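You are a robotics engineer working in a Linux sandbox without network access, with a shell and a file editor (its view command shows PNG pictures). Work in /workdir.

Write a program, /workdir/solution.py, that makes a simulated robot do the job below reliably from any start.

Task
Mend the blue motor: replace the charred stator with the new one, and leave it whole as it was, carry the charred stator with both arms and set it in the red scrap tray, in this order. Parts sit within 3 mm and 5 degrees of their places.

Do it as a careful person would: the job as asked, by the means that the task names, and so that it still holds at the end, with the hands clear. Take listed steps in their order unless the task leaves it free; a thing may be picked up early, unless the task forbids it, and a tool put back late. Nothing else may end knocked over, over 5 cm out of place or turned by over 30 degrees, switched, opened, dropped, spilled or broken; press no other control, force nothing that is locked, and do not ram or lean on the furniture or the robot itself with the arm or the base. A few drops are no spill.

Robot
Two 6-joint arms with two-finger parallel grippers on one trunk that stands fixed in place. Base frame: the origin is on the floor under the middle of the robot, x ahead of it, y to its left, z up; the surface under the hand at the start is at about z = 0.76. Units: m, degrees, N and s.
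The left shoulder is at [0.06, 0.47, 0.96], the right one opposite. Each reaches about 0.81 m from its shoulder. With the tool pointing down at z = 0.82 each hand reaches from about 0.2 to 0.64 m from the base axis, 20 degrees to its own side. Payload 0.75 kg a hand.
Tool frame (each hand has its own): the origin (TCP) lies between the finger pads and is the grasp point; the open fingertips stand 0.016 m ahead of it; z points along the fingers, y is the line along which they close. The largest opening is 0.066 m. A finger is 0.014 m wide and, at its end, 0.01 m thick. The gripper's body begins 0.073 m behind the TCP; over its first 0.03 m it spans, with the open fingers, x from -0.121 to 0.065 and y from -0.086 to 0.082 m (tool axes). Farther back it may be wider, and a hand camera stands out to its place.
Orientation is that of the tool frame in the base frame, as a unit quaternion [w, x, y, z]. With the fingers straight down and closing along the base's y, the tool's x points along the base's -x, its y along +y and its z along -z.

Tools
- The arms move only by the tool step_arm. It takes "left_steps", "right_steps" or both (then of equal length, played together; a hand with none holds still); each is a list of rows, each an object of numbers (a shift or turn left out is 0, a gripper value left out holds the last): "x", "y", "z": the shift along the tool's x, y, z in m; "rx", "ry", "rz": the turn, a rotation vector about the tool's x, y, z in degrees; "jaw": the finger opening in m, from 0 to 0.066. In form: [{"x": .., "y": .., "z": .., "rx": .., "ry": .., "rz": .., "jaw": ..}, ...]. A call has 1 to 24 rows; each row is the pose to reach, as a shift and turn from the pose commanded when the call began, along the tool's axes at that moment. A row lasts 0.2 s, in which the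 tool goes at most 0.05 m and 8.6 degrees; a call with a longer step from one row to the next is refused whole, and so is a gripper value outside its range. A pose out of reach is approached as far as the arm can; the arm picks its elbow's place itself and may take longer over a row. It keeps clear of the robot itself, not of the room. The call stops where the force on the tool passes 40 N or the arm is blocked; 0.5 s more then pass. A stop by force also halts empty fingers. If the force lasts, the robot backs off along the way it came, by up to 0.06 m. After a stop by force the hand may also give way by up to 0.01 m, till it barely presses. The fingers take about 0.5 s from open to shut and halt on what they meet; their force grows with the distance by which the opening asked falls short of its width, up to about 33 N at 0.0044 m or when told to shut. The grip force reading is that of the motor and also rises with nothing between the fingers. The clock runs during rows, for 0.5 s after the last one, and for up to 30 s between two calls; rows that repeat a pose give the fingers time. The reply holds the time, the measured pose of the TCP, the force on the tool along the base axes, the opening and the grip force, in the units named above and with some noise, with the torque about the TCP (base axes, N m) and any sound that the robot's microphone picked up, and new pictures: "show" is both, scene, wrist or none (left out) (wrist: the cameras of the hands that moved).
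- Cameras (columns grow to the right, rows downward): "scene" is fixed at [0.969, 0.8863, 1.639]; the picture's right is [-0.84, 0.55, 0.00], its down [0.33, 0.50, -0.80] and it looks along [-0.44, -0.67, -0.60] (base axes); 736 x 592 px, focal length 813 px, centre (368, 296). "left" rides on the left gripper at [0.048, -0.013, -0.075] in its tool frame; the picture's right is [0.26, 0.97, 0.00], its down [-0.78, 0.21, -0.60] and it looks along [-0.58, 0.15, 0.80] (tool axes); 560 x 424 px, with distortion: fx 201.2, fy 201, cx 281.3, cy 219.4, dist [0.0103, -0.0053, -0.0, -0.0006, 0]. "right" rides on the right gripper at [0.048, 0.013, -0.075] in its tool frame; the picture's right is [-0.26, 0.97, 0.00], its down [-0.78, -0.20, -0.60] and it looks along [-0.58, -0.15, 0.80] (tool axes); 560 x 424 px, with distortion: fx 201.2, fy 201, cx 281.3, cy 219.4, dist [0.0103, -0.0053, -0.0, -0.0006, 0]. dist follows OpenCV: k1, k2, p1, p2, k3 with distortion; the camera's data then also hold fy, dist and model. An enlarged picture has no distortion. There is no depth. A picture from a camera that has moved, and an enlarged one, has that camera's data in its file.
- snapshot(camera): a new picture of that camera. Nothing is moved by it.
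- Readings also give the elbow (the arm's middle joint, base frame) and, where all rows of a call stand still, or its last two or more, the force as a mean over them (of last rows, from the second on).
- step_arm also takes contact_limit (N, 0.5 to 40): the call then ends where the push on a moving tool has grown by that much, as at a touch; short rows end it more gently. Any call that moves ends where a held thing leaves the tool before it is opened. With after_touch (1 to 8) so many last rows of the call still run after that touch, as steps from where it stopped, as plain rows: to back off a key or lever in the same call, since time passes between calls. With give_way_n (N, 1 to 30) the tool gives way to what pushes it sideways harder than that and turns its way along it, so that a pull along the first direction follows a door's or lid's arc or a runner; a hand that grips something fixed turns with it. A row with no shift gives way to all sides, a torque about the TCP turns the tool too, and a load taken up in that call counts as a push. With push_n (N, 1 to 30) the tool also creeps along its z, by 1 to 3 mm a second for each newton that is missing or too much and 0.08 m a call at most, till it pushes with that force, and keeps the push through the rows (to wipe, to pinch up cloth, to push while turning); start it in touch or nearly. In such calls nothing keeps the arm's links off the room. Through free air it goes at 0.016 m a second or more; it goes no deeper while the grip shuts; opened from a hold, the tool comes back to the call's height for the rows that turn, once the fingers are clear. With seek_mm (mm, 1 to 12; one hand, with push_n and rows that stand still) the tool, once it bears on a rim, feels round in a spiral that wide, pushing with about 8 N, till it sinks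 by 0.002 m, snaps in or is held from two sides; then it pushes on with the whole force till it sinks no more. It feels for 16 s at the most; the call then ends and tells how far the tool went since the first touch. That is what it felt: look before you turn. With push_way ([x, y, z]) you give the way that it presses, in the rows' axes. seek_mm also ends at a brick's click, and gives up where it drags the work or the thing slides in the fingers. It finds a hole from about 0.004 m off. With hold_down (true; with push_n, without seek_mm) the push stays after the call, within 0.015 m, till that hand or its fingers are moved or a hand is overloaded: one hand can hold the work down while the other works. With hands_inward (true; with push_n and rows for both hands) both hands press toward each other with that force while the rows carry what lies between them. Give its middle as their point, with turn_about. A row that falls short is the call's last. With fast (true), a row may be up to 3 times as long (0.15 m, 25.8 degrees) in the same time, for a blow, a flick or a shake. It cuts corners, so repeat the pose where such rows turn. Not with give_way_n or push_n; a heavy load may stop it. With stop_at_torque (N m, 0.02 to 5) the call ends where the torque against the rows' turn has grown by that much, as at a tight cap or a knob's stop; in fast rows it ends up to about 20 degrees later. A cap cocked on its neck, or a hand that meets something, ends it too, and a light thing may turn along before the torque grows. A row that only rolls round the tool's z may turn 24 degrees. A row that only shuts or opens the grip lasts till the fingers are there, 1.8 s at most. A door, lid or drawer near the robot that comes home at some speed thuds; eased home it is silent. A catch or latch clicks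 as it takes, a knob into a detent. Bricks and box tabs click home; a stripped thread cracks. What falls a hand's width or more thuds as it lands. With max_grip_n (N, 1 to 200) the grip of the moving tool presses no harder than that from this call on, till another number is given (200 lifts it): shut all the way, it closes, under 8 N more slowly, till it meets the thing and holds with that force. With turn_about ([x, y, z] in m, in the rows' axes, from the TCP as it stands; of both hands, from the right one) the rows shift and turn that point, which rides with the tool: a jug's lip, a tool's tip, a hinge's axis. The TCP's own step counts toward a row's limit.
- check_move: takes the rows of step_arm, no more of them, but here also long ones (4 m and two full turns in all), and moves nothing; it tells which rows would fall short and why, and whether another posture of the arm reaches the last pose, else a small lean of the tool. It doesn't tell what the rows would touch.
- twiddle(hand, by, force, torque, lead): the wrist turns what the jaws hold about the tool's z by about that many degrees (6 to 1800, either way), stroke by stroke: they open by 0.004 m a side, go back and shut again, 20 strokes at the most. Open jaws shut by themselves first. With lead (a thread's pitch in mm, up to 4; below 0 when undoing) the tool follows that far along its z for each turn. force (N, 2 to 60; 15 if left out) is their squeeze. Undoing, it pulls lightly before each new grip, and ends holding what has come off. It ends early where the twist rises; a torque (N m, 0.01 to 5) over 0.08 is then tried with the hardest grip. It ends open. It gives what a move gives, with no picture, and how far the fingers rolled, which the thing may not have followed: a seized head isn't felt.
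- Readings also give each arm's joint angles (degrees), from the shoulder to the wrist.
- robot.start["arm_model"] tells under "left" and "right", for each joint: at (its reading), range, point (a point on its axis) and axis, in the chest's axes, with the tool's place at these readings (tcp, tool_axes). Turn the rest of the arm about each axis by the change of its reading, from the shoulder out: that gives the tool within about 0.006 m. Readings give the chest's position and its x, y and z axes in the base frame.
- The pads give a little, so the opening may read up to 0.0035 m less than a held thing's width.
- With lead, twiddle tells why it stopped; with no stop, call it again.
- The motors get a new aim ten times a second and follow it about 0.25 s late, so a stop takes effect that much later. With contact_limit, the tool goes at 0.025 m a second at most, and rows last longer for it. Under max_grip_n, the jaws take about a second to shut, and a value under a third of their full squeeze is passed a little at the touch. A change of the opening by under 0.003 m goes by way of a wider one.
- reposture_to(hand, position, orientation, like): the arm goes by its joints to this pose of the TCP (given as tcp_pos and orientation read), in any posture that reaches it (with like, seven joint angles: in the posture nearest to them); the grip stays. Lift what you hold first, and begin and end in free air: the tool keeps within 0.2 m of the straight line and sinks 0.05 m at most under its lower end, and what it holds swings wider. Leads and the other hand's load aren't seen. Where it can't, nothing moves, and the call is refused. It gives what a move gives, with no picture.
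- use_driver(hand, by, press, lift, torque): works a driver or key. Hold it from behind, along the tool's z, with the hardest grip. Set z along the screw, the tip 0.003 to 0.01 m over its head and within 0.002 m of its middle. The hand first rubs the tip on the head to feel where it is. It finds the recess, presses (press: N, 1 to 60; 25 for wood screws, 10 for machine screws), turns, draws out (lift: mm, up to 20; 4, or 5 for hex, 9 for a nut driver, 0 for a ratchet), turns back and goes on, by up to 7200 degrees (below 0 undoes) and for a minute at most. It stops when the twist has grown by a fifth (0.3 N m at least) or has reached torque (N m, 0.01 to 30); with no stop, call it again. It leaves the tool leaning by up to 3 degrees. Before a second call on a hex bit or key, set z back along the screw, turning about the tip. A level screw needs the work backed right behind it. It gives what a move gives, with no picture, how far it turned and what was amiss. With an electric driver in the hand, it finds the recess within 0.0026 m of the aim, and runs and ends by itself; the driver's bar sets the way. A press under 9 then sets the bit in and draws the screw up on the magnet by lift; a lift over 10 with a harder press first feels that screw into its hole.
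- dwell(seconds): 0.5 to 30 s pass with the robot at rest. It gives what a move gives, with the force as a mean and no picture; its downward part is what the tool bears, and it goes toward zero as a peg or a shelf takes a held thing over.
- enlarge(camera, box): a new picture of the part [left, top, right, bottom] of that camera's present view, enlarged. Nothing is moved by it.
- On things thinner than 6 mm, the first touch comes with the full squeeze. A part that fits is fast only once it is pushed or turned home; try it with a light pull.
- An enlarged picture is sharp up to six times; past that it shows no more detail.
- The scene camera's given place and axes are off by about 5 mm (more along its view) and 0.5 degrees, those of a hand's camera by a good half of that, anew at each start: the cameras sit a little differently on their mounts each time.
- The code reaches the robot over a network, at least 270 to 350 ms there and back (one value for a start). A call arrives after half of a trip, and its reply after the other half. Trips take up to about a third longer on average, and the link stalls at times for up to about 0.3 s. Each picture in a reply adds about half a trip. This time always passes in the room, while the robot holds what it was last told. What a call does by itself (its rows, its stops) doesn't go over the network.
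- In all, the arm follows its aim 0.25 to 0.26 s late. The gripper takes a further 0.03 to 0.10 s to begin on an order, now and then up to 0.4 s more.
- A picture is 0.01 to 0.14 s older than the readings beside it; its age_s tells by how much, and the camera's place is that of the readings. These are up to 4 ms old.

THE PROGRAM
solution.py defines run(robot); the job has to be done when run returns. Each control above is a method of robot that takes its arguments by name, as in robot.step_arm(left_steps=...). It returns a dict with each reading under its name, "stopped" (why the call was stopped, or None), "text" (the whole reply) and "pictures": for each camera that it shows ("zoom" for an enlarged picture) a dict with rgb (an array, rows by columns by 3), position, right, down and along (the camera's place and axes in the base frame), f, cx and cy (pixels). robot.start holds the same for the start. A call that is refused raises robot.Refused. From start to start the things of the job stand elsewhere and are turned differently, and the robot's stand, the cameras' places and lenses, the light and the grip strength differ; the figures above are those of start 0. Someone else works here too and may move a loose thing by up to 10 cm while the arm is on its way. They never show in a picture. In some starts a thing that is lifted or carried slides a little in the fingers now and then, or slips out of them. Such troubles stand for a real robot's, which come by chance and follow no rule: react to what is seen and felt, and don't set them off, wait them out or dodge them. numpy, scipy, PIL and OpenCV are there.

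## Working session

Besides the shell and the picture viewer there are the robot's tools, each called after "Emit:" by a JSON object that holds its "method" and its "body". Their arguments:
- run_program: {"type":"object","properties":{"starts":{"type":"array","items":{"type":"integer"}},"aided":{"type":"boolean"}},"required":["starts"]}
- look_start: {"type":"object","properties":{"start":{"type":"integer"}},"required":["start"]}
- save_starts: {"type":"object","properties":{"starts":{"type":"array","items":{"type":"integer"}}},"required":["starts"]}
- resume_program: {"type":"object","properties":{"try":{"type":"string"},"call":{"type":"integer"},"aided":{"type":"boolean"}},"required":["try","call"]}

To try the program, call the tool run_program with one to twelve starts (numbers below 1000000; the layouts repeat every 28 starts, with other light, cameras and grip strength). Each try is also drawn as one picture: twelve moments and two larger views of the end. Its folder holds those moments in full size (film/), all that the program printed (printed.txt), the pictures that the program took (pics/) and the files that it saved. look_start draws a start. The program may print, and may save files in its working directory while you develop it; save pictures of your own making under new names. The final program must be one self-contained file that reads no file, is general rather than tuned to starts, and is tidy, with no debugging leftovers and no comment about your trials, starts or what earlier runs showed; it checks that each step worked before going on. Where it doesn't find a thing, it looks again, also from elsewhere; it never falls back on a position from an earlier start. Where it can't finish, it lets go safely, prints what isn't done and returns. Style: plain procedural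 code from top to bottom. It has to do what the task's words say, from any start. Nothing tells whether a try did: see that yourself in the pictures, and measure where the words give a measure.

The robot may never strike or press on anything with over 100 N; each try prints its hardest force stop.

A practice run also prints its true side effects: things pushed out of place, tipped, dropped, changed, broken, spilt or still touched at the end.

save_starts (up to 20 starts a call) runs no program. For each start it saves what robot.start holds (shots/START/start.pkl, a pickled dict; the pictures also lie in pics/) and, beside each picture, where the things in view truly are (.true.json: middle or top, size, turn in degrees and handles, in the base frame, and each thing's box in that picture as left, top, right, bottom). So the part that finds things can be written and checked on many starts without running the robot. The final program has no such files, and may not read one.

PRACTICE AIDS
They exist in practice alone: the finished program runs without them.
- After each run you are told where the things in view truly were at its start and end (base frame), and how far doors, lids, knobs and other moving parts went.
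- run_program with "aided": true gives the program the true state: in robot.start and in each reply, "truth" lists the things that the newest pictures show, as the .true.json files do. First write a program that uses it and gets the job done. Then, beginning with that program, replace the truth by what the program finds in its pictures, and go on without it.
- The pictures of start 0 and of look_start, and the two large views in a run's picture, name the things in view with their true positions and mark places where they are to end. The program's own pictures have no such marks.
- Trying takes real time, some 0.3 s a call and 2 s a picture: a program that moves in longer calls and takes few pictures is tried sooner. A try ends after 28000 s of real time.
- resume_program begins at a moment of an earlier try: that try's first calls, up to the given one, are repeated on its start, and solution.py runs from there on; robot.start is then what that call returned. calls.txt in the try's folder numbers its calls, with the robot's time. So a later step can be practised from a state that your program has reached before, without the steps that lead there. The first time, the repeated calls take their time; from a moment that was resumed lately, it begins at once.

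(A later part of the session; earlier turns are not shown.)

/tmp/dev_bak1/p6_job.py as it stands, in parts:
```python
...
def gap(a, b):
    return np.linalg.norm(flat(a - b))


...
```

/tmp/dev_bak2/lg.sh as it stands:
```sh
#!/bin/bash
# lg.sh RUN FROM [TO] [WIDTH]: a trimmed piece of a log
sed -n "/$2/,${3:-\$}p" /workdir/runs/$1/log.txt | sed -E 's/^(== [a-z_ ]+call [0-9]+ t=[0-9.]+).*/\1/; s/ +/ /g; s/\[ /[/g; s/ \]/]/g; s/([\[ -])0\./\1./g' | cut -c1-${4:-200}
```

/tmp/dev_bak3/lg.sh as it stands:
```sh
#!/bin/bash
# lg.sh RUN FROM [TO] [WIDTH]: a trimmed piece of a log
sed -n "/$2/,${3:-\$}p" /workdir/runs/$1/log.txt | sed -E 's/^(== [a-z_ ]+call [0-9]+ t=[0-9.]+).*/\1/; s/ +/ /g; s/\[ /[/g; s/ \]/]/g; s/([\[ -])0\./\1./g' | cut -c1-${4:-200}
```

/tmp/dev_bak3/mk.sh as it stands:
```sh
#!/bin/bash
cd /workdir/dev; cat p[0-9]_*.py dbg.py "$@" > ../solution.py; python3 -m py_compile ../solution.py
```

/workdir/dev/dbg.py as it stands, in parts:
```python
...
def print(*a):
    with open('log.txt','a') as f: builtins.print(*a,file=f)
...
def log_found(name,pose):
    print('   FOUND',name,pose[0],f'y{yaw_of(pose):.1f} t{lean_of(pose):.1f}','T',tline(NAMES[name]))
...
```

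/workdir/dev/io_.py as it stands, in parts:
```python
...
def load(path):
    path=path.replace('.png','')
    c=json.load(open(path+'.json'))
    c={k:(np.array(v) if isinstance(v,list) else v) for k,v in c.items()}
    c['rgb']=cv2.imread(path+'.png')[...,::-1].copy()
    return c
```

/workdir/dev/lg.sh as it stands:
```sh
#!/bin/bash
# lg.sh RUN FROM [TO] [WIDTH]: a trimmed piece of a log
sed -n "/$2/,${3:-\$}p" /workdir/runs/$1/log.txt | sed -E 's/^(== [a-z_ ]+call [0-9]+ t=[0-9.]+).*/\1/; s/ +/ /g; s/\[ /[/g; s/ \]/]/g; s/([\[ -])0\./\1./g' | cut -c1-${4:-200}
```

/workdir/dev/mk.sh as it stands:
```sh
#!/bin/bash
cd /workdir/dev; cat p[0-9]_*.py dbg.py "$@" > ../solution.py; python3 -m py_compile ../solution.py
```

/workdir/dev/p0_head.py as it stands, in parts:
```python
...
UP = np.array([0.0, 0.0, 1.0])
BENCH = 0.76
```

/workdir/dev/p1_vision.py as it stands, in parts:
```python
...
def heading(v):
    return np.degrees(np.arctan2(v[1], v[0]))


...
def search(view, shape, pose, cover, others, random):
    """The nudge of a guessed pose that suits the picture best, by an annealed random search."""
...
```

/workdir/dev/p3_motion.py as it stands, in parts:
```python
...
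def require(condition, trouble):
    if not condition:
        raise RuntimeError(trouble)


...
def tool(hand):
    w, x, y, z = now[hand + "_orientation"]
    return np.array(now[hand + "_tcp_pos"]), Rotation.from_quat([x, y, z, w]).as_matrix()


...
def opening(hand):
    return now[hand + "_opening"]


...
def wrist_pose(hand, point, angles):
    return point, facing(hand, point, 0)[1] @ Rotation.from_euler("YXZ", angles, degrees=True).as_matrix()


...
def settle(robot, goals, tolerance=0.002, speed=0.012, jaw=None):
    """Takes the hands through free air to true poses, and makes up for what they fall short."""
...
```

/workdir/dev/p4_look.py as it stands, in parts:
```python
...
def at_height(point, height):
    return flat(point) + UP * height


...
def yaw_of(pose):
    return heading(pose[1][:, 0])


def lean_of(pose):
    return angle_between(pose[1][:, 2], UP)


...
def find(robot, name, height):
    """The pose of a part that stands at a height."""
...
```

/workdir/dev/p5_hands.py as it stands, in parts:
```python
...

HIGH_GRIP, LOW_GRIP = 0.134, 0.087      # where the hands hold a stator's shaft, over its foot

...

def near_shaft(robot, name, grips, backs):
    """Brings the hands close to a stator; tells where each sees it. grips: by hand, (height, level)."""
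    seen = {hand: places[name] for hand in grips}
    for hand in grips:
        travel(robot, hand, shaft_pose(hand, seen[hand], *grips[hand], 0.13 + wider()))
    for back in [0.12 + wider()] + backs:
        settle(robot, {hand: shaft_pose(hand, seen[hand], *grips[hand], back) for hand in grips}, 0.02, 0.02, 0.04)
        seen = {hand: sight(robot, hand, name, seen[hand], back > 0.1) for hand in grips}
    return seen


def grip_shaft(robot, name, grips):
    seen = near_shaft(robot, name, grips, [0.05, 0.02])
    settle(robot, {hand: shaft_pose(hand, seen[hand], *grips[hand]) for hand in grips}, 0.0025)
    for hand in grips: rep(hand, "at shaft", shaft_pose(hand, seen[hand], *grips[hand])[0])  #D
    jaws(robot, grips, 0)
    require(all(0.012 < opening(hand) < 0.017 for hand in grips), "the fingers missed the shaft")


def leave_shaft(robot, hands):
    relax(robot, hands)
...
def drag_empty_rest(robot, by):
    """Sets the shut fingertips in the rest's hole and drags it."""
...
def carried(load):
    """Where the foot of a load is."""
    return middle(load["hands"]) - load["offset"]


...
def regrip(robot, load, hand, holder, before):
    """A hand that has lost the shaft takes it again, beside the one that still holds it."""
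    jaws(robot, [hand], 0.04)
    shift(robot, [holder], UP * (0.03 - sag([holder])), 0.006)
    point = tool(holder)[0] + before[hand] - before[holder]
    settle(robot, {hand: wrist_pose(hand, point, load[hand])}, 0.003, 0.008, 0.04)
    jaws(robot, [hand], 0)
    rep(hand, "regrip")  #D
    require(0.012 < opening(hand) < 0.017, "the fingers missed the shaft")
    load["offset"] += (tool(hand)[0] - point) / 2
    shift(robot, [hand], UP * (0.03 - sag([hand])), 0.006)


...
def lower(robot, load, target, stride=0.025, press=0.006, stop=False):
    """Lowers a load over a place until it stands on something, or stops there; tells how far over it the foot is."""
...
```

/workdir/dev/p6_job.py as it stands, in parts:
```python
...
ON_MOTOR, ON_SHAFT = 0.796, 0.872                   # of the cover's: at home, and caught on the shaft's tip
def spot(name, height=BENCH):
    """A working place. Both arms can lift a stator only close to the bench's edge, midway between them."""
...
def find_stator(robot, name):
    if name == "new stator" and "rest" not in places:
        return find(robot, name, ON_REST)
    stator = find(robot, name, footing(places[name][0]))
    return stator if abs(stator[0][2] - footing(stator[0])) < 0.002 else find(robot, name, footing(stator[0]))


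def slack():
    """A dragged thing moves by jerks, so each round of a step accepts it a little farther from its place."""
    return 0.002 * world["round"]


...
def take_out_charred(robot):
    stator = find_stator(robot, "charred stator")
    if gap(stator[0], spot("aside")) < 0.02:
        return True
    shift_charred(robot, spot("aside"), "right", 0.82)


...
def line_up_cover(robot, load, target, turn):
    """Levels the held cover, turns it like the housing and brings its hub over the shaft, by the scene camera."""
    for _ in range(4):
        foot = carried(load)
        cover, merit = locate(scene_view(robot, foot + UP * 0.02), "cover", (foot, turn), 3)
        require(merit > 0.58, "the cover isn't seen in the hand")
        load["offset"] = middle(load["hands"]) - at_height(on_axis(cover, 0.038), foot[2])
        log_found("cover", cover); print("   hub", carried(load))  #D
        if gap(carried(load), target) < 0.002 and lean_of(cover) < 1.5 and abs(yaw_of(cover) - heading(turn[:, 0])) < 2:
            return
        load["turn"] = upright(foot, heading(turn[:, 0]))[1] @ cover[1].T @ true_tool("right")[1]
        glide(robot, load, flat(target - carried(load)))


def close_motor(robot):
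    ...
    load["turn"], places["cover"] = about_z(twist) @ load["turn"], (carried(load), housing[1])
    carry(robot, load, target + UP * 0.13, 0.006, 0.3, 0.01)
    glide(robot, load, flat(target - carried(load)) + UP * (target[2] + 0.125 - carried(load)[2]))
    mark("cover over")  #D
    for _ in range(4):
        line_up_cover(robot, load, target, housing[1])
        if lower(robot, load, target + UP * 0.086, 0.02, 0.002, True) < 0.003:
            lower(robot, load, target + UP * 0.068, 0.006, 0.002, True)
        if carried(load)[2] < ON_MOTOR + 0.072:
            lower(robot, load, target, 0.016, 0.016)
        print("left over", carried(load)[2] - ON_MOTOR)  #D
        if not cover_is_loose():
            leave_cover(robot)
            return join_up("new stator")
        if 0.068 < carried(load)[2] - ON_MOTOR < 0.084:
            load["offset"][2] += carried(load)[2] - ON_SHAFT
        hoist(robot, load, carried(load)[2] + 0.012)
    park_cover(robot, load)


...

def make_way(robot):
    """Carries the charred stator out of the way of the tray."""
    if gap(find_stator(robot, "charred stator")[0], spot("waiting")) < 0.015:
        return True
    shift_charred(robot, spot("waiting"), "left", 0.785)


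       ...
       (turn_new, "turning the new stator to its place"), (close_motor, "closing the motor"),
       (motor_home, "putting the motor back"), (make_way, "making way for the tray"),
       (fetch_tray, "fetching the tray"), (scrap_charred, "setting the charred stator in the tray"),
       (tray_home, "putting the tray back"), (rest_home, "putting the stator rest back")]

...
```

```bash
cd /workdir && for r in 76 33 72; do echo "## $r"; dev/lg.sh 042_start$r "== cover over" "/== close_motor/" 230 | grep -E "^ g |snap" | cut -c1-130 | tail -12; done; python3 - <<'P'
import glob,re
for f in sorted(glob.glob('runs/0[34]*/log.txt')):
    t=open(f).read()
    m=re.search(r'== motor_home call.*?top .*? y(-?\d+) .*?bott .*? y(-?\d+) .*?new .*? y(-?\d+)',t)
    if m: a,b,c=map(int,m.groups()); print(f.split('/')[1],a-b,c-b,end=' | ')
P
```

```text
## 76
 g 288 [.4741 -.1309 .8661] r F[-1 -2 0] lag[2 2 8] o42.9 T top [.473 -.135 .865] y-78 t1 | bott [.475 -.135 .76] y-78 t0
 g 289 [.4745 -.1303 .8605] r F[0 0 0] lag[2 2 7] o42.7 T top [.474 -.135 .86] y-77 t0 | bott [.475 -.135 .76] y-78 t0
 g 290 [.4746 -.1309 .8456] r F[2 2 1] lag[2 2 6] o42.4 T top [.474 -.135 .844] y-74 t3 | bott [.475 -.135 .76] y-78 t0
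 g 291 [.4741 -.1313 .8297] r F[2 2 1] lag[2 2 6] o42.4 T top [.474 -.135 .828] y-74 t3 | bott [.475 -.135 .76] y-78 t0
 g 292 [.4738 -.1317 .8111] r F[-5 -4 -3] lag[3 3 9] o42.4 T top [.473 -.136 .809] y-74 t2 | bott [.475 -.135 .76] y-78 t0
 g 293 [.4754 -.1311 .8014] r F[1 1 0] lag[2 3 6] o42.4 T top [.475 -.135 .8] y-74 t1 | bott [.475 -.135 .76] y-78 t0
 g 294 [.476 -.131 .7981] r F[2 1 6] lag[1 3 4] o42.4 T top [.475 -.135 .797] y-74 t0 | bott [.475 -.135 .76] y-78 t0
 TEXT 509.4 heard: snap
 g 295 [.4761 -.1308 .7975] r F[-2 -2 13] lag[0 3 -2] o42.4 T top [.475 -.135 .796] y-74 t0 | bott [.475 -.135 .76] y-78 t0
 g 296 [.4766 -.1305 .7961] r F[-2 -1 16] lag[-2 3 -7] o42.4 T top [.475 -.135 .796] y-74 t0 | bott [.475 -.135 .76] y-78 t0
 g 297 [.4768 -.1304 .7959] r F[-10 -9 19] lag[-3 2 -12] o42.4 T top [.475 -.135 .796] y-74 t0 | bott [.475 -.135 .76] y-78 t0
 g 298 [.4773 -.1303 .7943] r F[-5 -6 23] lag[-5 2 -17] o42.4 T top [.475 -.135 .796] y-74 t0 | bott [.475 -.135 .76] y-78 t0
## 33
 g 347 [.4752 -.1401 .8728] r F[-2 -2 0] lag[1 3 8] o42.3 T top [.472 -.136 .872] y-95 t0 | bott [.473 -.135 .76] y-97 t0
 g 348 [.4754 -.1399 .8659] r F[0 0 0] lag[0 3 9] o42.3 T top [.473 -.136 .866] y-95 t1 | bott [.473 -.135 .76] y-97 t0
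 g 349 [.476 -.1393 .8524] r F[0 1 0] lag[-1 3 6] o42.3 T top [.473 -.135 .852] y-95 t1 | bott [.473 -.135 .76] y-97 t0
 g 350 [.4741 -.1393 .8367] r F[2 1 1] lag[1 3 6] o42.3 T top [.471 -.135 .836] y-95 t1 | bott [.473 -.135 .76] y-97 t0
 g 351 [.474 -.1401 .8211] r F[4 2 0] lag[1 3 5] o42.3 T top [.471 -.136 .821] y-94 t1 | bott [.473 -.135 .76] y-97 t0
 g 352 [.4756 -.1394 .8053] r F[0 -1 2] lag[0 3 5] o42.3 T top [.473 -.135 .805] y-94 t0 | bott [.473 -.135 .76] y-97 t0
 g 353 [.4753 -.1397 .7981] r F[-1 -1 1] lag[0 3 6] o42.3 T top [.472 -.135 .798] y-94 t0 | bott [.473 -.135 .76] y-97 t0
 TEXT 583.2 heard: snap
 g 354 [.476 -.1391 .7962] r F[0 -2 6] lag[-1 3 2] o42.3 T top [.473 -.135 .796] y-94 t0 | bott [.473 -.135 .76] y-97 t0
 g 355 [.4763 -.1391 .796] r F[0 -1 17] lag[-2 3 -4] o42.3 T top [.473 -.135 .796] y-94 t0 | bott [.473 -.135 .76] y-97 t0
 g 356 [.4765 -.139 .796] r F[-11 -10 18] lag[-3 2 -10] o42.3 T top [.473 -.135 .796] y-94 t0 | bott [.473 -.135 .76] y-97 t0
 g 357 [.4766 -.139 .7962] r F[-12 -11 21] lag[-4 2 -16] o42.3 T top [.473 -.135 .796] y-94 t0 | bott [.473 -.135 .76] y-97 t0
## 72
 g 285 [.5137 -.1173 .8689] r F[1 0 0] lag[2 2 9] o43.7 T top [.512 -.111 .87] y-111 t0 | bott [.512 -.111 .76] y-112 t0
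 g 286 [.5139 -.1181 .8624] r F[-2 -1 -2] lag[3 2 10] o43.7 T top [.512 -.112 .864] y-110 t0 | bott [.512 -.111 .76] y-112 t0
 g 287 [.5139 -.1186 .8477] r F[1 1 0] lag[3 3 8] o43.7 T top [.512 -.112 .849] y-110 t0 | bott [.512 -.111 .76] y-112 t0
 g 288 [.5143 -.1177 .8318] r F[0 -1 0] lag[2 2 8] o43.7 T top [.512 -.111 .833] y-110 t1 | bott [.512 -.111 .76] y-112 t0
 g 289 [.5141 -.1183 .8158] r F[1 0 1] lag[2 3 8] o43.7 T top [.512 -.111 .817] y-110 t0 | bott [.512 -.111 .76] y-112 t0
 g 290 [.5144 -.1189 .799] r F[-3 -4 -1] lag[2 4 9] o43.7 T top [.512 -.111 .8] y-110 t0 | bott [.512 -.111 .76] y-112 t0
 g 291 [.5145 -.1183 .7956] r F[-7 -6 2] lag[2 4 6] o43.7 T top [.512 -.111 .797] y-110 t0 | bott [.512 -.111 .76] y-112 t0
 TEXT 476.8 heard: snap
 g 292 [.5153 -.1186 .7945] r F[-5 -5 11] lag[1 4 1] o43.7 T top [.512 -.111 .796] y-110 t0 | bott [.512 -.111 .76] y-112 t0
 g 293 [.517 -.1174 .7943] r F[-4 -4 16] lag[-2 4 -4] o43.7 T top [.514 -.11 .796] y-110 t0 | bott [.514 -.11 .76] y-112 t0
 g 294 [.5172 -.1174 .7943] r F[-8 -7 18] lag[-4 3 -10] o43.7 T top [.514 -.11 .796] y-110 t0 | bott [.514 -.11 .76] y-112 t0
 g 295 [.5174 -.1173 .7943] r F[-10 -9 21] lag[-7 3 -16] o43.7 T top [.514 -.11 .796] y-110 t0 | bott [.514 -.11 .76] y-112 t0
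033_start8 -1 -2 | 034_start1 -1 0 | 034_start11 -2 0 | 034_start9 1 2 | 039_start27 1 2 | 039_start30 0 0 | 039_start31 0 0 | 039_start40 1 1 | 039_start43 0 0 | 039_start46 1 0 | 039_start5 1 -1 | 039_start53 0 0 | 042_start33 3 0 | 042_start36 -1 0 | 042_start37 0 2 | 042_start38 1 1 | 042_start42 1 0 | 042_start45 0 -1 | 042_start47 -1 -1 | 042_start51 1 1 | 042_start71 1 -1 | 042_start72 2 1 | 042_start76 4 0 | 042_start77 0 -2 | 
```

```bash
cd /workdir && dev/lg.sh 042_start71 "== take_out_charred" "/== put_in_new/" 175 | grep -vE "^ V " | sed -E 's/ \| bott.*//' ; dev/lg.sh 042_start76 "== scrap_charred" "/== tray_home/" 175 | grep -vE "^ V " | sed -E 's/ \| bott.*//'
```

```text
== take_out_charred call 107 t=171.3
 FOUND charred stator [.4681 -.1379 .765] y-98.0 t0.1 T char [.471 -.137 .7645] y-97 t0
at shaft r t=196.1 p=[.4706 -.1343 .902] a=[-42 -1 -1] F=[-5 -4 2] o=0.0403 lag=[5 5 9] w=9 [.47 -.1334 .9021]
at shaft l t=196.1 p=[.4579 -.1459 .8564] a=[-76 1 0] F=[-7 10 3] o=0.0404 lag=[4 -3 13] w=-21 [.4579 -.1461 .856]
== gripped call 121 t=197.4
 g 122 [.4664 -.1384 .7653] l F[5 -9 -7] lag[4 -3 35] o14.6 r F[2 3 -12] lag[7 4 31] o14.6 T char [.47 -.137 .7645] y-97 t1
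 g 123 [.4668 -.1377 .7732] l F[8 -16 -9] lag[5 -3 42] o14.6 r F[6 6 -12] lag[7 4 38] o14.5 T char [.471 -.137 .7725] y-96 t1
 g 124 [.4685 -.1374 .7824] l F[9 -13 -8] lag[4 -3 41] o14.6 r F[9 8 -12] lag[7 3 36] o14.6 T char [.473 -.137 .7815] y-96 t1
 g 125 [.4666 -.139 .789] l F[8 -12 -11] lag[5 -2 44] o14.6 r F[2 2 -14] lag[8 4 39] o14.5 T char [.471 -.139 .7885] y-96 t1
 g 126 [.4675 -.1388 .7941] l F[4 -7 -9] lag[5 -1 45] o14.6 r F[2 3 -15] lag[8 5 41] o14.5 T char [.471 -.138 .7935] y-96 t1
 g 127 [.4691 -.138 .7994] l F[8 -13 -11] lag[5 -2 45] o14.6 r F[2 2 -14] lag[7 5 41] o14.5 T char [.473 -.137 .7985] y-96 t1
 g 128 [.4687 -.1379 .8059] l F[9 -13 -9] lag[4 -2 44] o14.6 r F[3 2 -14] lag[7 5 39] o14.5 T char [.473 -.137 .8055] y-96 t1
 g 129 [.4686 -.1372 .8116] l F[8 -14 -11] lag[4 -2 44] o14.6 r F[1 2 -14] lag[6 4 40] o14.5 T char [.472 -.136 .8115] y-96 t0
 g 130 [.468 -.1376 .8165] l F[5 -8 -8] lag[4 -3 45] o14.6 r F[3 2 -14] lag[7 4 41] o14.5 T char [.472 -.137 .8165] y-97 t0
 g 131 [.4679 -.1377 .8204] l F[2 -2 -8] lag[4 -3 46] o14.6 r F[2 3 -15] lag[7 4 42] o14.5 T char [.472 -.137 .8205] y-96 t0
 g 132 [.4686 -.105 .8337] l F[8 -12 -7] lag[3 0 36] o14.5 r F[-8 -6 -10] lag[7 5 25] o14.4 T char [.473 -.104 .8295] y-94 t1
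 g 133 [.4689 -.0692 .8286] l F[9 -12 -10] lag[4 -1 41] o14.5 r F[-7 -6 -8] lag[6 5 22] o14.1 T char [.472 -.068 .8205] y-92 t1
 g 134 [.4693 -.0333 .8266] l F[9 -12 -10] lag[3 -2 39] o14.5 r F[-5 -5 -5] lag[6 4 20] o14.0 T char [.473 -.032 .8185] y-90 t1
 g 135 [.4687 .0021 .8228] l F[9 -10 -12] lag[3 -2 38] o14.5 r F[-7 -8 -3] lag[7 3 20] o14.0 T char [.472 .004 .8145] y-87 t1
 STOP 227.4 stopped in row 8 (right hand): the held thing left the tool; the commanded pose is now the measured one
 g 136 [.4675 .0198 .8216] l F[-6 6 -1] lag[0 0 0] o14.6 r F[5 4 0] lag[0 0 0] o0.0 T char [.467 .019 .8065] y-83 t4
regrip r t=234.6 p=[.4583 .0288 .9581] a=[-52 -1 -1] F=[6 8 1] o=0.0145 lag=[3 -3 7] w=14
 g 143 [.465 .0467 .8346] l F[5 -6 -7] lag[3 7 11] o14.5 r F[-6 -8 -8] lag[3 5 14] o14.5 T char [.469 .048 .8245] y-81 t4
 g 144 [.4685 .0817 .8307] l F[5 -6 -9] lag[2 6 11] o14.5 r F[-8 -10 -8] lag[2 6 14] o14.5 T char [.471 .084 .8205] y-78 t2
 g 145 [.4696 .1048 .8272] l F[5 -5 -8] lag[1 4 11] o14.5 r F[-8 -12 -8] lag[2 5 14] o13.9 T char [.472 .108 .8165] y-76 t2
 g 146 [.4707 .1071 .8129] l F[-2 2 1] lag[0 1 0] o14.5 r F[1 1 -3] lag[1 1 3] o13.8 T char [.474 .11 .8025] y-75 t2
 STOP 251.3 stopped in row 9 (right hand): the held thing left the tool; the commanded pose is now the measured one
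 g 147 [.4672 .1064 .7807] l F[0 -1 -6] lag[0 0 0] o14.5 r F[0 0 -1] lag[0 0 0] o0.0 T char [.468 .111 .7625] y-76 t1
regrip r t=258.0 p=[.4593 .1197 .9218] a=[-60 -1 0] F=[0 0 3] o=0.0 lag=[-1 -2 -10] w=7
Trouble: the fingers missed the shaft
 g 153 [.4595 .1109 .7816] l F[1 -2 -9] lag[6 1 8] o14.5 r F[2 4 7] lag[1 -6 -22] o0.0 T char [.464 .109 .7705] y-76 t4
== take_out_charred call 157 t=266.6
 FOUND charred stator [.4599 .1053 .76] y-98.0 t0.1 T char [.464 .109 .7595] y-76 t0
== put_in_new call 162 t=275.6
== scrap_charred call 393 t=684.2
 FOUND tray [.4994 .1818 .76] y-90.7 t0.1 T red [.498 .179 .7595] y-90 t0
 FOUND charred stator [.4709 -.0191 .76] y-88.0 t0.1 T char [.471 -.023 .7595] y-78 t0
at shaft r t=705.1 p=[.472 -.0173 .8914] a=[-48 -2 -1] F=[-6 -5 1] o=0.0405 lag=[2 4 13] w=10 [.4719 -.0182 .8923]
at shaft l t=705.1 p=[.474 -.0195 .8495] a=[-76 -1 0] F=[-3 3 3] o=0.0395 lag=[2 -4 13] w=-36 [.4742 -.0187 .8514]
== gripped call 409 t=706.4
 g 410 [.4679 -.0198 .7599] l F[7 -9 -12] lag[4 -4 35] o14.4 r F[1 2 -10] lag[4 5 35] o14.6 T char [.468 -.024 .7595] y-77 t0
 g 411 [.4697 -.0182 .768] l F[6 -6 -11] lag[4 -5 40] o14.4 r F[9 10 -10] lag[5 4 40] o14.6 T char [.471 -.023 .7675] y-77 t1
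 g 412 [.4711 -.0187 .7744] l F[8 -7 -13] lag[4 -5 42] o14.4 r F[6 7 -10] lag[5 4 42] o14.6 T char [.472 -.023 .7745] y-77 t1
 g 413 [.4708 -.0198 .7804] l F[5 -6 -14] lag[4 -4 42] o14.4 r F[6 7 -11] lag[5 5 42] o14.6 T char [.472 -.024 .7805] y-77 t0
 g 414 [.4711 -.0193 .7863] l F[4 -5 -13] lag[4 -4 42] o14.4 r F[4 3 -12] lag[4 5 42] o14.6 T char [.472 -.024 .7865] y-77 t0
 g 415 [.4708 -.0201 .7914] l F[5 -7 -14] lag[4 -3 43] o14.4 r F[1 1 -11] lag[4 6 43] o14.6 T char [.471 -.025 .7915] y-77 t0
 g 416 [.4718 -.0188 .7971] l F[7 -8 -14] lag[3 -4 42] o14.4 r F[1 2 -10] lag[3 6 42] o14.6 T char [.472 -.023 .7965] y-77 t0
 g 417 [.4714 -.019 .803] l F[6 -8 -14] lag[3 -4 42] o14.4 r F[2 2 -11] lag[3 5 42] o14.6 T char [.472 -.024 .8025] y-77 t0
 g 418 [.4715 -.0189 .8094] l F[5 -6 -13] lag[3 -4 41] o14.4 r F[1 2 -11] lag[3 5 42] o14.6 T char [.472 -.024 .8095] y-77 t0
 g 419 [.4715 -.0191 .8151] l F[6 -6 -12] lag[2 -4 42] o14.4 r F[2 1 -11] lag[2 5 42] o14.6 T char [.472 -.024 .8145] y-77 t0
 STOP 723.6 stopped in row 11 (right hand): the held thing left the tool; the commanded pose is now the measured one
 g 420 [.4722 .0091 .8208] l F[1 0 -6] lag[0 0 0] o14.4 r F[1 3 0] lag[0 0 0] o0.0 T char [.47 .006 .7965] y-75 t4
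regrip r t=732.0 p=[.467 .0148 .9138] a=[-50 -2 0] F=[-3 -2 4] o=0.0142 lag=[-3 2 -9] w=12
 g 427 [.4673 .009 .8064] l F[10 -11 -20] lag[2 -1 32] o14.4 r F[10 10 -6] lag[-4 6 19] o14.2 T char [.469 .006 .8045] y-74 t1
 g 428 [.4627 .007 .802] l F[13 -16 -26] lag[3 1 42] o14.4 r F[10 10 -12] lag[-4 8 30] o14.2 T char [.463 .003 .8005] y-74 t0
 STOP 738.9 stopped in row 3 (left hand): the force on the tool passed its limit at 40 N (the readings are from after the stop); the commanded pose is now the measured one
 g 429 [.4593 .0063 .7998] l F[-1 -1 -3] lag[0 0 0] o14.4 r F[0 -1 -3] lag[0 0 0] o14.2 T char [.459 .002 .7975] y-74 t1
 g 430 [.4589 .0068 .7992] l F[5 -6 -8] lag[2 1 14] o14.4 r F[4 3 -6] lag[2 1 14] o14.2 T char [.459 .003 .7975] y-74 t1
 g 431 [.4586 .0095 .8012] l F[8 -10 -13] lag[3 0 26] o14.4 r F[3 4 -9] lag[4 0 26] o14.2 T char [.459 .006 .7995] y-74 t0
 g 432 [.4593 .0095 .8112] l F[7 -9 -14] lag[4 -1 27] o14.4 r F[2 3 -8] lag[5 0 27] o14.2 T char [.461 .006 .8095] y-73 t1
 g 433 [.468 .0397 .8281] l F[6 -7 -6] lag[2 4 14] o14.4 r F[-8 -9 -7] lag[3 4 13] o14.2 T char [.469 .036 .8255] y-72 t1
 g 434 [.4743 .0755 .8254] l F[6 -6 -11] lag[1 2 13] o14.4 r F[-8 -11 -6] lag[2 3 12] o14.2 T char [.475 .072 .8235] y-71 t1
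 g 435 [.4785 .1106 .8206] l F[8 -7 -9] lag[2 2 14] o14.4 r F[-9 -13 -6] lag[2 3 12] o14.2 T char [.48 .106 .8185] y-69 t0
 g 436 [.4848 .1464 .8164] l F[7 -5 -10] lag[1 1 14] o14.3 r F[-12 -16 -6] lag[2 1 12] o14.2 T char [.486 .141 .8135] y-68 t1
 g 437 [.4874 .1626 .8153] l F[6 -5 -10] lag[2 0 14] o14.3 r F[-12 -17 -5] lag[1 0 12] o14.2 T char [.489 .157 .8125] y-67 t1
 g 438 [.4877 .1644 .8004] l F[0 1 -2] lag[1 -2 4] o14.3 r F[-2 -1 -1] lag[1 -2 2] o14.2 T char [.489 .159 .7975] y-68 t1
 g 439 [.4855 .1638 .7747] l F[-4 3 1] lag[3 -3 4] o14.3 r F[0 2 -2] lag[3 -3 3] o14.1 T char [.486 .158 .7725] y-68 t1
 g 440 [.4872 .1621 .7671] l F[-5 4 0] lag[2 -3 4] o14.3 r F[-4 -7 -3] lag[2 -2 2] o14.2 T char [.488 .157 .7645] y-69 t1
 g 441 [.489 .163 .7662] l F[-4 5 5] lag[0 -4 -1] o14.3 r F[-1 -1 0] lag[1 -3 -3] o14.2 T char [.49 .158 .7635] y-68 t0
 g 442 [.4904 .1624 .7661] l F[-8 7 9] lag[-2 -4 -6] o14.3 r F[2 5 5] lag[-2 -3 -9] o14.2 T char [.491 .157 .7635] y-69 t0
== scrap_charred call 445 t=774.7
 FOUND tray [.4995 .1818 .76] y-90.7 t0.1 T red [.498 .179 .7595] y-90 t0
 FOUND charred stator [.4918 .16 .764] y-88.0 t0.1 T char [.491 .157 .7635] y-69 t0
== tray_home call 451 t=784.2
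```

```bash
cd /workdir && cp -r dev /tmp/dev_bak4 && python3 - <<'P'
import re
def sub(f,a,b):
    s=open(f).read(); assert s.count(a)==1,(f,a,s.count(a)); open(f,'w').write(s.replace(a,b))
p5,p6='dev/p5_hands.py','dev/p6_job.py'
sub(p5,'HIGH_GRIP, LOW_GRIP = 0.134, 0.087','HIGH_GRIP, LOW_GRIP = 0.127, 0.086')
sub(p5,'''    require(all(0.012 < opening(hand) < 0.017 for hand in grips), "the fingers missed the shaft")


def leave_shaft''','''    require(all(holds_shaft(hand) for hand in grips), "the fingers missed the shaft")


def leave_shaft''')
sub(p5,'''def near_shaft(''','''def holds_shaft(hand):
    """The shaft is 0.015 thick; it keeps the fingers farther apart where it leans."""
    return 0.012 < opening(hand) < 0.024


def near_shaft(''')
sub(p5,'''    point = tool(holder)[0] + before[hand] - before[holder]
    settle(robot, {hand: wrist_pose(hand, point, load[hand])}, 0.003, 0.008, 0.04)
''','''    point = tool(holder)[0] + before[hand] - before[holder]
    height = np.clip(point[2] - tool(holder)[0][2], -1, 0.034) + tool(holder)[0][2]
    settle(robot, {hand: wrist_pose(hand, at_height(point, height), load[hand])}, 0.003, 0.008, 0.04)
''')
sub(p5,'''    require(0.012 < opening(hand) < 0.017, "the fingers missed the shaft")
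    load["offset"]''','''    require(holds_shaft(hand), "the fingers missed the shaft")
    load["offset"]''')
sub(p6,'''        require(0.012 < opening(hand) < 0.017, "the fingers missed the shaft")''','''        require(holds_shaft(hand), "the fingers missed the shaft")''')
sub(p6,'''def make_way(robot):''','''def clear_rest(robot):
    """Drags the empty rest back from the place where the charred stator is to wait."""
    rest = find(robot, "rest", BENCH)
    way = spot("waiting") - rest[0]
    room = np.linalg.norm(np.clip(abs(way @ rest[1]) - 0.05, 0, 1)) - 0.067
    if room > 0.017 - slack() / 2:
        return True
    drag_empty_rest(robot, np.array([0.034 - room, way[1] + 0.01, 0]))


def make_way(robot):''')
sub(p6,'''    if gap(find_stator(robot, "charred stator")[0], spot("waiting")) < 0.015:
        return True''','''    stator = find_stator(robot, "charred stator")
    if gap(stator[0], spot("waiting")) < 0.014 + slack() / 2 and lean_of(stator) < 3:
        return True''')
sub(p6,'''       (motor_home, "putting the motor back"), (make_way, "making way for the tray"),
       (fetch_tray, "fetching the tray"), (scrap_charred, "setting the charred stator in the tray"),
       (tray_home, "putting the tray back"), (rest_home, "putting the stator rest back")]''','''       (motor_home, "putting the motor back"), (clear_rest, "making room in front of the stator rest"),
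       (make_way, "making way for the tray"), (fetch_tray, "fetching the tray"),
       (scrap_charred, "setting the charred stator in the tray"), (tray_home, "putting the tray back"),
       (rest_home, "putting the stator rest back")]''')
sub(p6,'''        if carried(load)[2] < ON_MOTOR + 0.072:
            lower(robot, load, target, 0.016, 0.016)''','''        if carried(load)[2] < ON_MOTOR + 0.072:
            lower(robot, load, target + UP * 0.022, 0.016, 0.008, True)
            line_up_cover(robot, load, target, housing[1])
            lower(robot, load, target, 0.01, 0.016)''')
sub(p6,'''abs(yaw_of(cover) - heading(turn[:, 0])) < 2:''','''abs(twist) < 1.7:''')
sub(p6,'''        log_found("cover", cover); print("   hub", carried(load))  #D
''','''        log_found("cover", cover); print("   hub", carried(load))  #D
        twist = yaw_of(cover) - heading(turn[:, 0])
''')
P
dev/mk.sh e0.py; cat dev/e0.py
```

```text
(no output)
```

Emit:
{"method": "run_program", "body": {"starts": [71,72,76,49,33,3,12,18,24,25,26,28], "aided": true}}

```text
start 71: the program ran to its end; ended at 809 s after 480 calls; force stops 0; side effects: none; picture: runs/043_start71/film.png
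truly, at the start (base frame, m): blue fan bottom cover middle [0.549, -0.24, 0.778], turned -98.0 degrees; new stator middle [0.568, -0.021, 0.853], turned -106.0 degrees; blue fan top cover middle [0.549, -0.24, 0.818], turned -98.0 degrees; charred stator middle [0.549, -0.24, 0.837], turned -98.0 degrees; scrap top [0.59, 0.228, 0.764], turned -95.0 degrees; stator rest middle [0.568, -0.021, 0.775], turned -106.0 degrees; red scrap tray middle [0.59, 0.228, 0.777], turned -95.0 degrees; tare key middle [0.754, -0.192, 0.781], slid to -0.0 (shut 0.0, open 0.002); grey fan top cover middle [0.808, -0.428, 0.833], turned 130.0 degrees; grey fan stator middle [0.808, -0.428, 0.853], turned 130.0 degrees; wire brush middle [0.735, 0.12, 0.78], turned 87.0 degrees
truly, at the end (base frame, m): blue fan bottom cover middle [0.556, -0.246, 0.778], turned -99.0 degrees; new stator middle [0.556, -0.246, 0.837], turned -100.0 degrees; blue fan top cover middle [0.556, -0.246, 0.818], turned -99.0 degrees; charred stator middle [0.578, 0.205, 0.836], turned -73.0 degrees; scrap top [0.591, 0.226, 0.764], turned -96.0 degrees; red scrap tray middle [0.591, 0.226, 0.777], turned -96.0 degrees
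truly, parts that move: tare key slides from 0 (shut) to 2 (open) mm: -0 at the start, -0 to -0 on the way, -0 at the end; turn counter turns from 0 (shut) to 360 (open) degrees: 0 at the start, 0 to 0 on the way, 0 at the end

start 72: the program ran to its end; ended at 1043 s after 640 calls; force stops 7, the hardest at 40 N; side effects: none; picture: runs/043_start72/film.png
truly, at the start (base frame, m): blue fan bottom cover middle [0.585, -0.268, 0.778], turned -109.0 degrees; new stator middle [0.571, -0.017, 0.853], turned -76.0 degrees; blue fan top cover middle [0.585, -0.268, 0.818], turned -109.0 degrees; charred stator middle [0.585, -0.268, 0.837], turned -109.0 degrees; scrap top [0.615, 0.275, 0.764], turned -92.0 degrees; stator rest middle [0.571, -0.017, 0.775], turned -76.0 degrees; red scrap tray middle [0.615, 0.275, 0.777], turned -92.0 degrees
truly, at the end (base frame, m): blue fan bottom cover middle [0.59, -0.268, 0.778], turned -112.0 degrees; new stator middle [0.589, -0.268, 0.837], turned -112.0 degrees; blue fan top cover middle [0.59, -0.268, 0.818], turned -111.0 degrees; charred stator middle [0.597, 0.248, 0.836], turned -90.0 degrees; scrap top [0.611, 0.272, 0.764], turned -92.0 degrees; red scrap tray middle [0.611, 0.272, 0.777], turned -92.0 degrees
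truly, parts that move: tare key slides from 0 (shut) to 2 (open) mm: -0 at the start, -0 to -0 on the way, -0 at the end; turn counter turns from 0 (shut) to 360 (open) degrees: 0 at the start, 0 to 0 on the way, 0 at the end; combination pliers handle turns from 0 (shut) to 32 (open) degrees: 0 at the start, 0 to 0 on the way, 0 at the end

start 76: the program ran to its end; ended at 815 s after 472 calls; force stops 0; side effects: none; picture: runs/043_start76/film.png
truly, at the start (base frame, m): blue fan bottom cover middle [0.562, -0.219, 0.778], turned -88.0 degrees; new stator middle [0.531, -0.028, 0.853], turned -84.0 degrees; blue fan top cover middle [0.562, -0.219, 0.818], turned -88.0 degrees; charred stator middle [0.562, -0.219, 0.837], turned -88.0 degrees; scrap top [0.57, 0.224, 0.764], turned -91.0 degrees; stator rest middle [0.531, -0.028, 0.775], turned -84.0 degrees; red scrap tray middle [0.57, 0.224, 0.777], turned -91.0 degrees; wire brush middle [0.735, 0.12, 0.78], turned 87.0 degrees
truly, at the end (base frame, m): blue fan bottom cover middle [0.563, -0.226, 0.778], turned -85.0 degrees; new stator middle [0.562, -0.226, 0.837], turned -85.0 degrees; blue fan top cover middle [0.563, -0.226, 0.818], turned -85.0 degrees; charred stator middle [0.559, 0.196, 0.836], turned -71.0 degrees; scrap top [0.569, 0.218, 0.764], turned -91.0 degrees; red scrap tray middle [0.569, 0.218, 0.777], turned -91.0 degrees
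truly, parts that move: tare key slides from 0 (shut) to 2 (open) mm: -0 at the start, -0 to -0 on the way, -0 at the end; turn counter turns from 0 (shut) to 360 (open) degrees: 0 at the start, 0 to 0 on the way, 0 at the end

start 49: the program ran to its end; ended at 1109 s after 676 calls; force stops 0; side effects: none; picture: runs/043_start49/film.png
truly, at the start (base frame, m): blue fan bottom cover middle [0.561, -0.223, 0.778], turned -89.0 degrees; new stator middle [0.557, -0.002, 0.853], turned -98.0 degrees; blue fan top cover middle [0.561, -0.223, 0.818], turned -89.0 degrees; charred stator middle [0.561, -0.223, 0.837], turned -89.0 degrees; scrap top [0.585, 0.238, 0.764], turned -88.0 degrees; stator rest middle [0.557, -0.002, 0.775], turned -98.0 degrees; red scrap tray middle [0.585, 0.238, 0.777], turned -88.0 degrees; grey fan top cover middle [0.808, -0.428, 0.833], turned 130.0 degrees; wire brush middle [0.735, 0.12, 0.78], turned 87.0 degrees
truly, at the end (base frame, m): blue fan bottom cover middle [0.559, -0.22, 0.778], turned -86.0 degrees; new stator middle [0.559, -0.22, 0.837], turned -84.0 degrees; blue fan top cover middle [0.559, -0.22, 0.818], turned -86.0 degrees; charred stator middle [0.577, 0.208, 0.836], turned -44.0 degrees; scrap top [0.586, 0.232, 0.764], turned -88.0 degrees; red scrap tray middle [0.586, 0.232, 0.777], turned -88.0 degrees
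truly, parts that move: tare key slides from 0 (shut) to 2 (open) mm: -0 at the start, -0 to -0 on the way, -0 at the end; turn counter turns from 0 (shut) to 360 (open) degrees: 0 at the start, 0 to 0 on the way, 0 at the end

start 33: the program ran to its end; ended at 897 s after 538 calls; force stops 0; side effects: none; picture: runs/043_start33/film.png
truly, at the start (base frame, m): blue fan bottom cover middle [0.517, -0.2, 0.778], turned -95.0 degrees; new stator middle [0.549, 0.011, 0.853], turned -93.0 degrees; blue fan top cover middle [0.517, -0.2, 0.818], turned -95.0 degrees; charred stator middle [0.517, -0.2, 0.837], turned -95.0 degrees; scrap top [0.58, 0.221, 0.764], turned -95.0 degrees; stator rest middle [0.549, 0.011, 0.775], turned -93.0 degrees; red scrap tray middle [0.58, 0.221, 0.777], turned -95.0 degrees
truly, at the end (base frame, m): blue fan bottom cover middle [0.518, -0.202, 0.778], turned -98.0 degrees; new stator middle [0.518, -0.202, 0.837], turned -99.0 degrees; blue fan top cover middle [0.518, -0.202, 0.818], turned -98.0 degrees; charred stator middle [0.568, 0.201, 0.836], turned -70.0 degrees; scrap top [0.582, 0.223, 0.764], turned -95.0 degrees; red scrap tray middle [0.582, 0.223, 0.777], turned -95.0 degrees
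truly, parts that move: tare key slides from 0 (shut) to 2 (open) mm: -0 at the start, -0 to -0 on the way, -0 at the end; combination pliers handle turns from 0 (shut) to 32 (open) degrees: 0 at the start, 0 to 0 on the way, 0 at the end; turn counter turns from 0 (shut) to 360 (open) degrees: 0 at the start, 0 to 0 on the way, 0 at the end

start 3: the program ran to its end; ended at 750 s after 465 calls; force stops 0; side effects: none; picture: runs/043_start3/film.png
truly, at the start (base frame, m): blue fan bottom cover middle [0.486, -0.246, 0.778], turned -73.0 degrees; new stator middle [0.515, -0.018, 0.853], turned -97.0 degrees; blue fan top cover middle [0.486, -0.246, 0.818], turned -73.0 degrees; charred stator middle [0.486, -0.246, 0.837], turned -73.0 degrees; scrap top [0.519, 0.297, 0.764], turned -97.0 degrees; stator rest middle [0.515, -0.018, 0.775], turned -97.0 degrees
truly, at the end (base frame, m): blue fan bottom cover middle [0.489, -0.248, 0.778], turned -74.0 degrees; new stator middle [0.489, -0.248, 0.837], turned -74.0 degrees; blue fan top cover middle [0.489, -0.248, 0.818], turned -74.0 degrees; charred stator middle [0.507, 0.268, 0.836], turned -54.0 degrees; scrap top [0.516, 0.29, 0.764], turned -97.0 degrees; red scrap tray middle [0.516, 0.29, 0.777], turned -97.0 degrees
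truly, parts that move: tare key slides from 0 (shut) to 2 (open) mm: -0 at the start, -0 to -0 on the way, -0 at the end; turn counter turns from 0 (shut) to 360 (open) degrees: 0 at the start, 0 to 0 on the way, 0 at the end

start 12: the program ran to its end; ended at 769 s after 474 calls; force stops 0; side effects: none; picture: runs/043_start12/film.png
truly, at the start (base frame, m): blue fan bottom cover middle [0.497, -0.227, 0.778], turned -87.0 degrees; new stator middle [0.506, 0.002, 0.853], turned -98.0 degrees; blue fan top cover middle [0.497, -0.227, 0.818], turned -87.0 degrees; charred stator middle [0.497, -0.227, 0.837], turned -87.0 degrees; scrap top [0.515, 0.277, 0.764], turned -82.0 degrees; stator rest middle [0.506, 0.002, 0.775], turned -98.0 degrees; red scrap tray middle [0.515, 0.277, 0.777], turned -82.0 degrees; tare key middle [0.704, -0.142, 0.781], slid to -0.0 (shut 0.0, open 0.002); grey fan top cover middle [0.758, -0.378, 0.833], turned 130.0 degrees; grey fan stator middle [0.758, -0.378, 0.853], turned 130.0 degrees; grey fan bottom cover middle [0.758, -0.378, 0.794], turned 130.0 degrees; wire brush middle [0.685, 0.17, 0.78], turned 87.0 degrees
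truly, at the end (base frame, m): blue fan bottom cover middle [0.502, -0.229, 0.778], turned -92.0 degrees; new stator middle [0.502, -0.229, 0.837], turned -92.0 degrees; blue fan top cover middle [0.502, -0.229, 0.818], turned -91.0 degrees; charred stator middle [0.505, 0.247, 0.836], turned -58.0 degrees; scrap top [0.513, 0.273, 0.764], turned -83.0 degrees; red scrap tray middle [0.513, 0.273, 0.777], turned -83.0 degrees
truly, parts that move: tare key slides from 0 (shut) to 2 (open) mm: -0 at the start, -0 to -0 on the way, -0 at the end; turn counter turns from 0 (shut) to 360 (open) degrees: 0 at the start, 0 to 0 on the way, 0 at the end; combination pliers handle turns from 0 (shut) to 32 (open) degrees: 0 at the start, 0 to 0 on the way, 0 at the end

start 18: the program ran to its end; ended at 717 s after 443 calls; force stops 0; side effects: none; picture: runs/043_start18/film.png
truly, at the start (base frame, m): blue fan bottom cover middle [0.472, -0.22, 0.778], turned -77.0 degrees; new stator middle [0.557, -0.005, 0.853], turned -78.0 degrees; blue fan top cover middle [0.472, -0.22, 0.818], turned -77.0 degrees; charred stator middle [0.472, -0.22, 0.837], turned -77.0 degrees; scrap top [0.527, 0.293, 0.764], turned -105.0 degrees; stator rest middle [0.557, -0.005, 0.775], turned -78.0 degrees; grey fan top cover middle [0.758, -0.378, 0.833], turned 130.0 degrees; grey fan stator middle [0.758, -0.378, 0.853], turned 130.0 degrees; grey fan bottom cover middle [0.758, -0.378, 0.794], turned 130.0 degrees; red scrap tray middle [0.527, 0.293, 0.777], turned -105.0 degrees; tare key middle [0.704, -0.142, 0.781], slid to -0.0 (shut 0.0, open 0.002); notebook middle [0.79, -0.341, 0.768], turned 50.0 degrees; sample former set middle [0.54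, -0.735, 0.823], turned -90.0 degrees; wire brush middle [0.685, 0.17, 0.78], turned 87.0 degrees
truly, at the end (base frame, m): blue fan bottom cover middle [0.476, -0.228, 0.778], turned -76.0 degrees; new stator middle [0.476, -0.228, 0.837], turned -76.0 degrees; blue fan top cover middle [0.476, -0.228, 0.818], turned -76.0 degrees; charred stator middle [0.517, 0.274, 0.836], turned -55.0 degrees; scrap top [0.531, 0.296, 0.764], turned -103.0 degrees; red scrap tray middle [0.531, 0.296, 0.777], turned -103.0 degrees
truly, parts that move: tare key slides from 0 (shut) to 2 (open) mm: -0 at the start, -0 to -0 on the way, -0 at the end; turn counter turns from 0 (shut) to 360 (open) degrees: 0 at the start, 0 to 0 on the way, 0 at the end; combination pliers handle turns from 0 (shut) to 32 (open) degrees: 0 at the start, 0 to 0 on the way, 0 at the end

start 24: the program ran to its end; ended at 696 s after 425 calls; force stops 0; side effects: none; picture: runs/043_start24/film.png
truly, at the start (base frame, m): blue fan bottom cover middle [0.503, -0.196, 0.778], turned -97.0 degrees; new stator middle [0.511, 0.019, 0.853], turned -111.0 degrees; blue fan top cover middle [0.503, -0.196, 0.818], turned -97.0 degrees; charred stator middle [0.503, -0.196, 0.837], turned -97.0 degrees; scrap top [0.51, 0.254, 0.764], turned -94.0 degrees; stator rest middle [0.511, 0.019, 0.775], turned -111.0 degrees; red scrap tray middle [0.51, 0.254, 0.777], turned -94.0 degrees; wire brush middle [0.685, 0.17, 0.78], turned 87.0 degrees; tare key middle [0.704, -0.142, 0.781], slid to -0.0 (shut 0.0, open 0.002)
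truly, at the end (base frame, m): blue fan bottom cover middle [0.428, -0.154, 0.778], turned -97.0 degrees; new stator middle [0.428, -0.154, 0.837], turned -98.0 degrees; blue fan rotor ring middle [0.428, -0.154, 0.793], turned -97.0 degrees; blue fan top cover middle [0.426, -0.159, 0.892], turned -96.0 degrees; charred stator middle [0.432, 0.079, 0.832], turned -83.0 degrees; scrap top [0.507, 0.279, 0.764], turned -96.0 degrees; red scrap tray middle [0.507, 0.279, 0.777], turned -96.0 degrees
truly, parts that move: tare key slides from 0 (shut) to 2 (open) mm: -0 at the start, -0 to -0 on the way, -0 at the end; turn counter turns from 0 (shut) to 360 (open) degrees: 0 at the start, 0 to 0 on the way, 0 at the end; combination pliers handle turns from 0 (shut) to 32 (open) degrees: 0 at the start, 0 to 0 on the way, 0 at the end

start 25: the program ran to its end; ended at 822 s after 480 calls; force stops 0; side effects: none; picture: runs/043_start25/film.png
truly, at the start (base frame, m): blue fan bottom cover middle [0.501, -0.182, 0.778], turned -81.0 degrees; new stator middle [0.529, 0.039, 0.853], turned -78.0 degrees; blue fan top cover middle [0.501, -0.182, 0.818], turned -81.0 degrees; charred stator middle [0.501, -0.182, 0.837], turned -81.0 degrees; scrap top [0.54, 0.283, 0.764], turned -98.0 degrees; stator rest middle [0.529, 0.039, 0.775], turned -78.0 degrees; red scrap tray middle [0.54, 0.283, 0.777], turned -98.0 degrees; wire brush middle [0.685, 0.17, 0.78], turned 87.0 degrees
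truly, at the end (base frame, m): blue fan bottom cover middle [0.507, -0.191, 0.778], turned -80.0 degrees; new stator middle [0.507, -0.191, 0.837], turned -82.0 degrees; blue fan top cover middle [0.507, -0.191, 0.818], turned -80.0 degrees; charred stator middle [0.524, 0.257, 0.836], turned -57.0 degrees; red scrap tray middle [0.536, 0.276, 0.777], turned -99.0 degrees
truly, parts that move: tare key slides from 0 (shut) to 2 (open) mm: -0 at the start, -0 to -0 on the way, -0 at the end; turn counter turns from 0 (shut) to 360 (open) degrees: 0 at the start, 0 to 0 on the way, 0 at the end; combination pliers handle turns from 0 (shut) to 32 (open) degrees: 0 at the start, 0 to 0 on the way, 0 at the end

start 26: the program ran to its end; ended at 942 s after 553 calls; force stops 2, the hardest at 40 N; side effects: none; picture: runs/043_start26/film.png
truly, at the start (base frame, m): blue fan bottom cover middle [0.509, -0.202, 0.778], turned -95.0 degrees; new stator middle [0.528, 0.018, 0.853], turned -56.0 degrees; blue fan top cover middle [0.509, -0.202, 0.818], turned -95.0 degrees; charred stator middle [0.509, -0.202, 0.837], turned -95.0 degrees; scrap top [0.538, 0.263, 0.764], turned -85.0 degrees; stator rest middle [0.528, 0.018, 0.775], turned -56.0 degrees; red scrap tray middle [0.538, 0.263, 0.777], turned -85.0 degrees
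truly, at the end (base frame, m): blue fan bottom cover middle [0.509, -0.2, 0.778], turned -94.0 degrees; new stator middle [0.509, -0.2, 0.837], turned -94.0 degrees; blue fan top cover middle [0.509, -0.2, 0.818], turned -94.0 degrees; charred stator middle [0.533, 0.233, 0.836], turned -78.0 degrees; red scrap tray middle [0.539, 0.256, 0.777], turned -85.0 degrees
truly, parts that move: tare key slides from 0 (shut) to 2 (open) mm: -0 at the start, -0 to -0 on the way, -0 at the end; turn counter turns from 0 (shut) to 360 (open) degrees: 0 at the start, 0 to 0 on the way, 0 at the end; combination pliers handle turns from 0 (shut) to 32 (open) degrees: 0 at the start, 0 to 0 on the way, 0 at the end

start 28: the program ran to its end; ended at 730 s after 434 calls; force stops 0; side effects: none; picture: runs/043_start28/film.png
truly, at the start (base frame, m): blue fan bottom cover middle [0.511, -0.281, 0.778], turned -90.0 degrees; new stator middle [0.509, 0.032, 0.853], turned -55.0 degrees; blue fan top cover middle [0.511, -0.281, 0.818], turned -90.0 degrees; charred stator middle [0.511, -0.281, 0.837], turned -90.0 degrees; scrap top [0.544, 0.28, 0.764], turned -85.0 degrees; stator rest middle [0.509, 0.032, 0.775], turned -55.0 degrees; grey fan top cover middle [0.758, -0.378, 0.833], turned 130.0 degrees; grey fan stator middle [0.758, -0.378, 0.853], turned 130.0 degrees; grey fan bottom cover middle [0.758, -0.378, 0.794], turned 130.0 degrees
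truly, at the end (base frame, m): blue fan bottom cover middle [0.514, -0.282, 0.778], turned -93.0 degrees; new stator middle [0.514, -0.282, 0.837], turned -92.0 degrees; blue fan top cover middle [0.514, -0.282, 0.818], turned -93.0 degrees; charred stator middle [0.533, 0.247, 0.836], turned -61.0 degrees; scrap top [0.54, 0.271, 0.764], turned -86.0 degrees; red scrap tray middle [0.54, 0.271, 0.777], turned -86.0 degrees
truly, parts that move: tare key slides from 0 (shut) to 2 (open) mm: -0 at the start, -0 to -0 on the way, -0 at the end; turn counter turns from 0 (shut) to 360 (open) degrees: 0 at the start, 0 to 0 on the way, 0 at the end; combination pliers handle turns from 0 (shut) to 32 (open) degrees: 0 at the start, 0 to 0 on the way, 0 at the end
```

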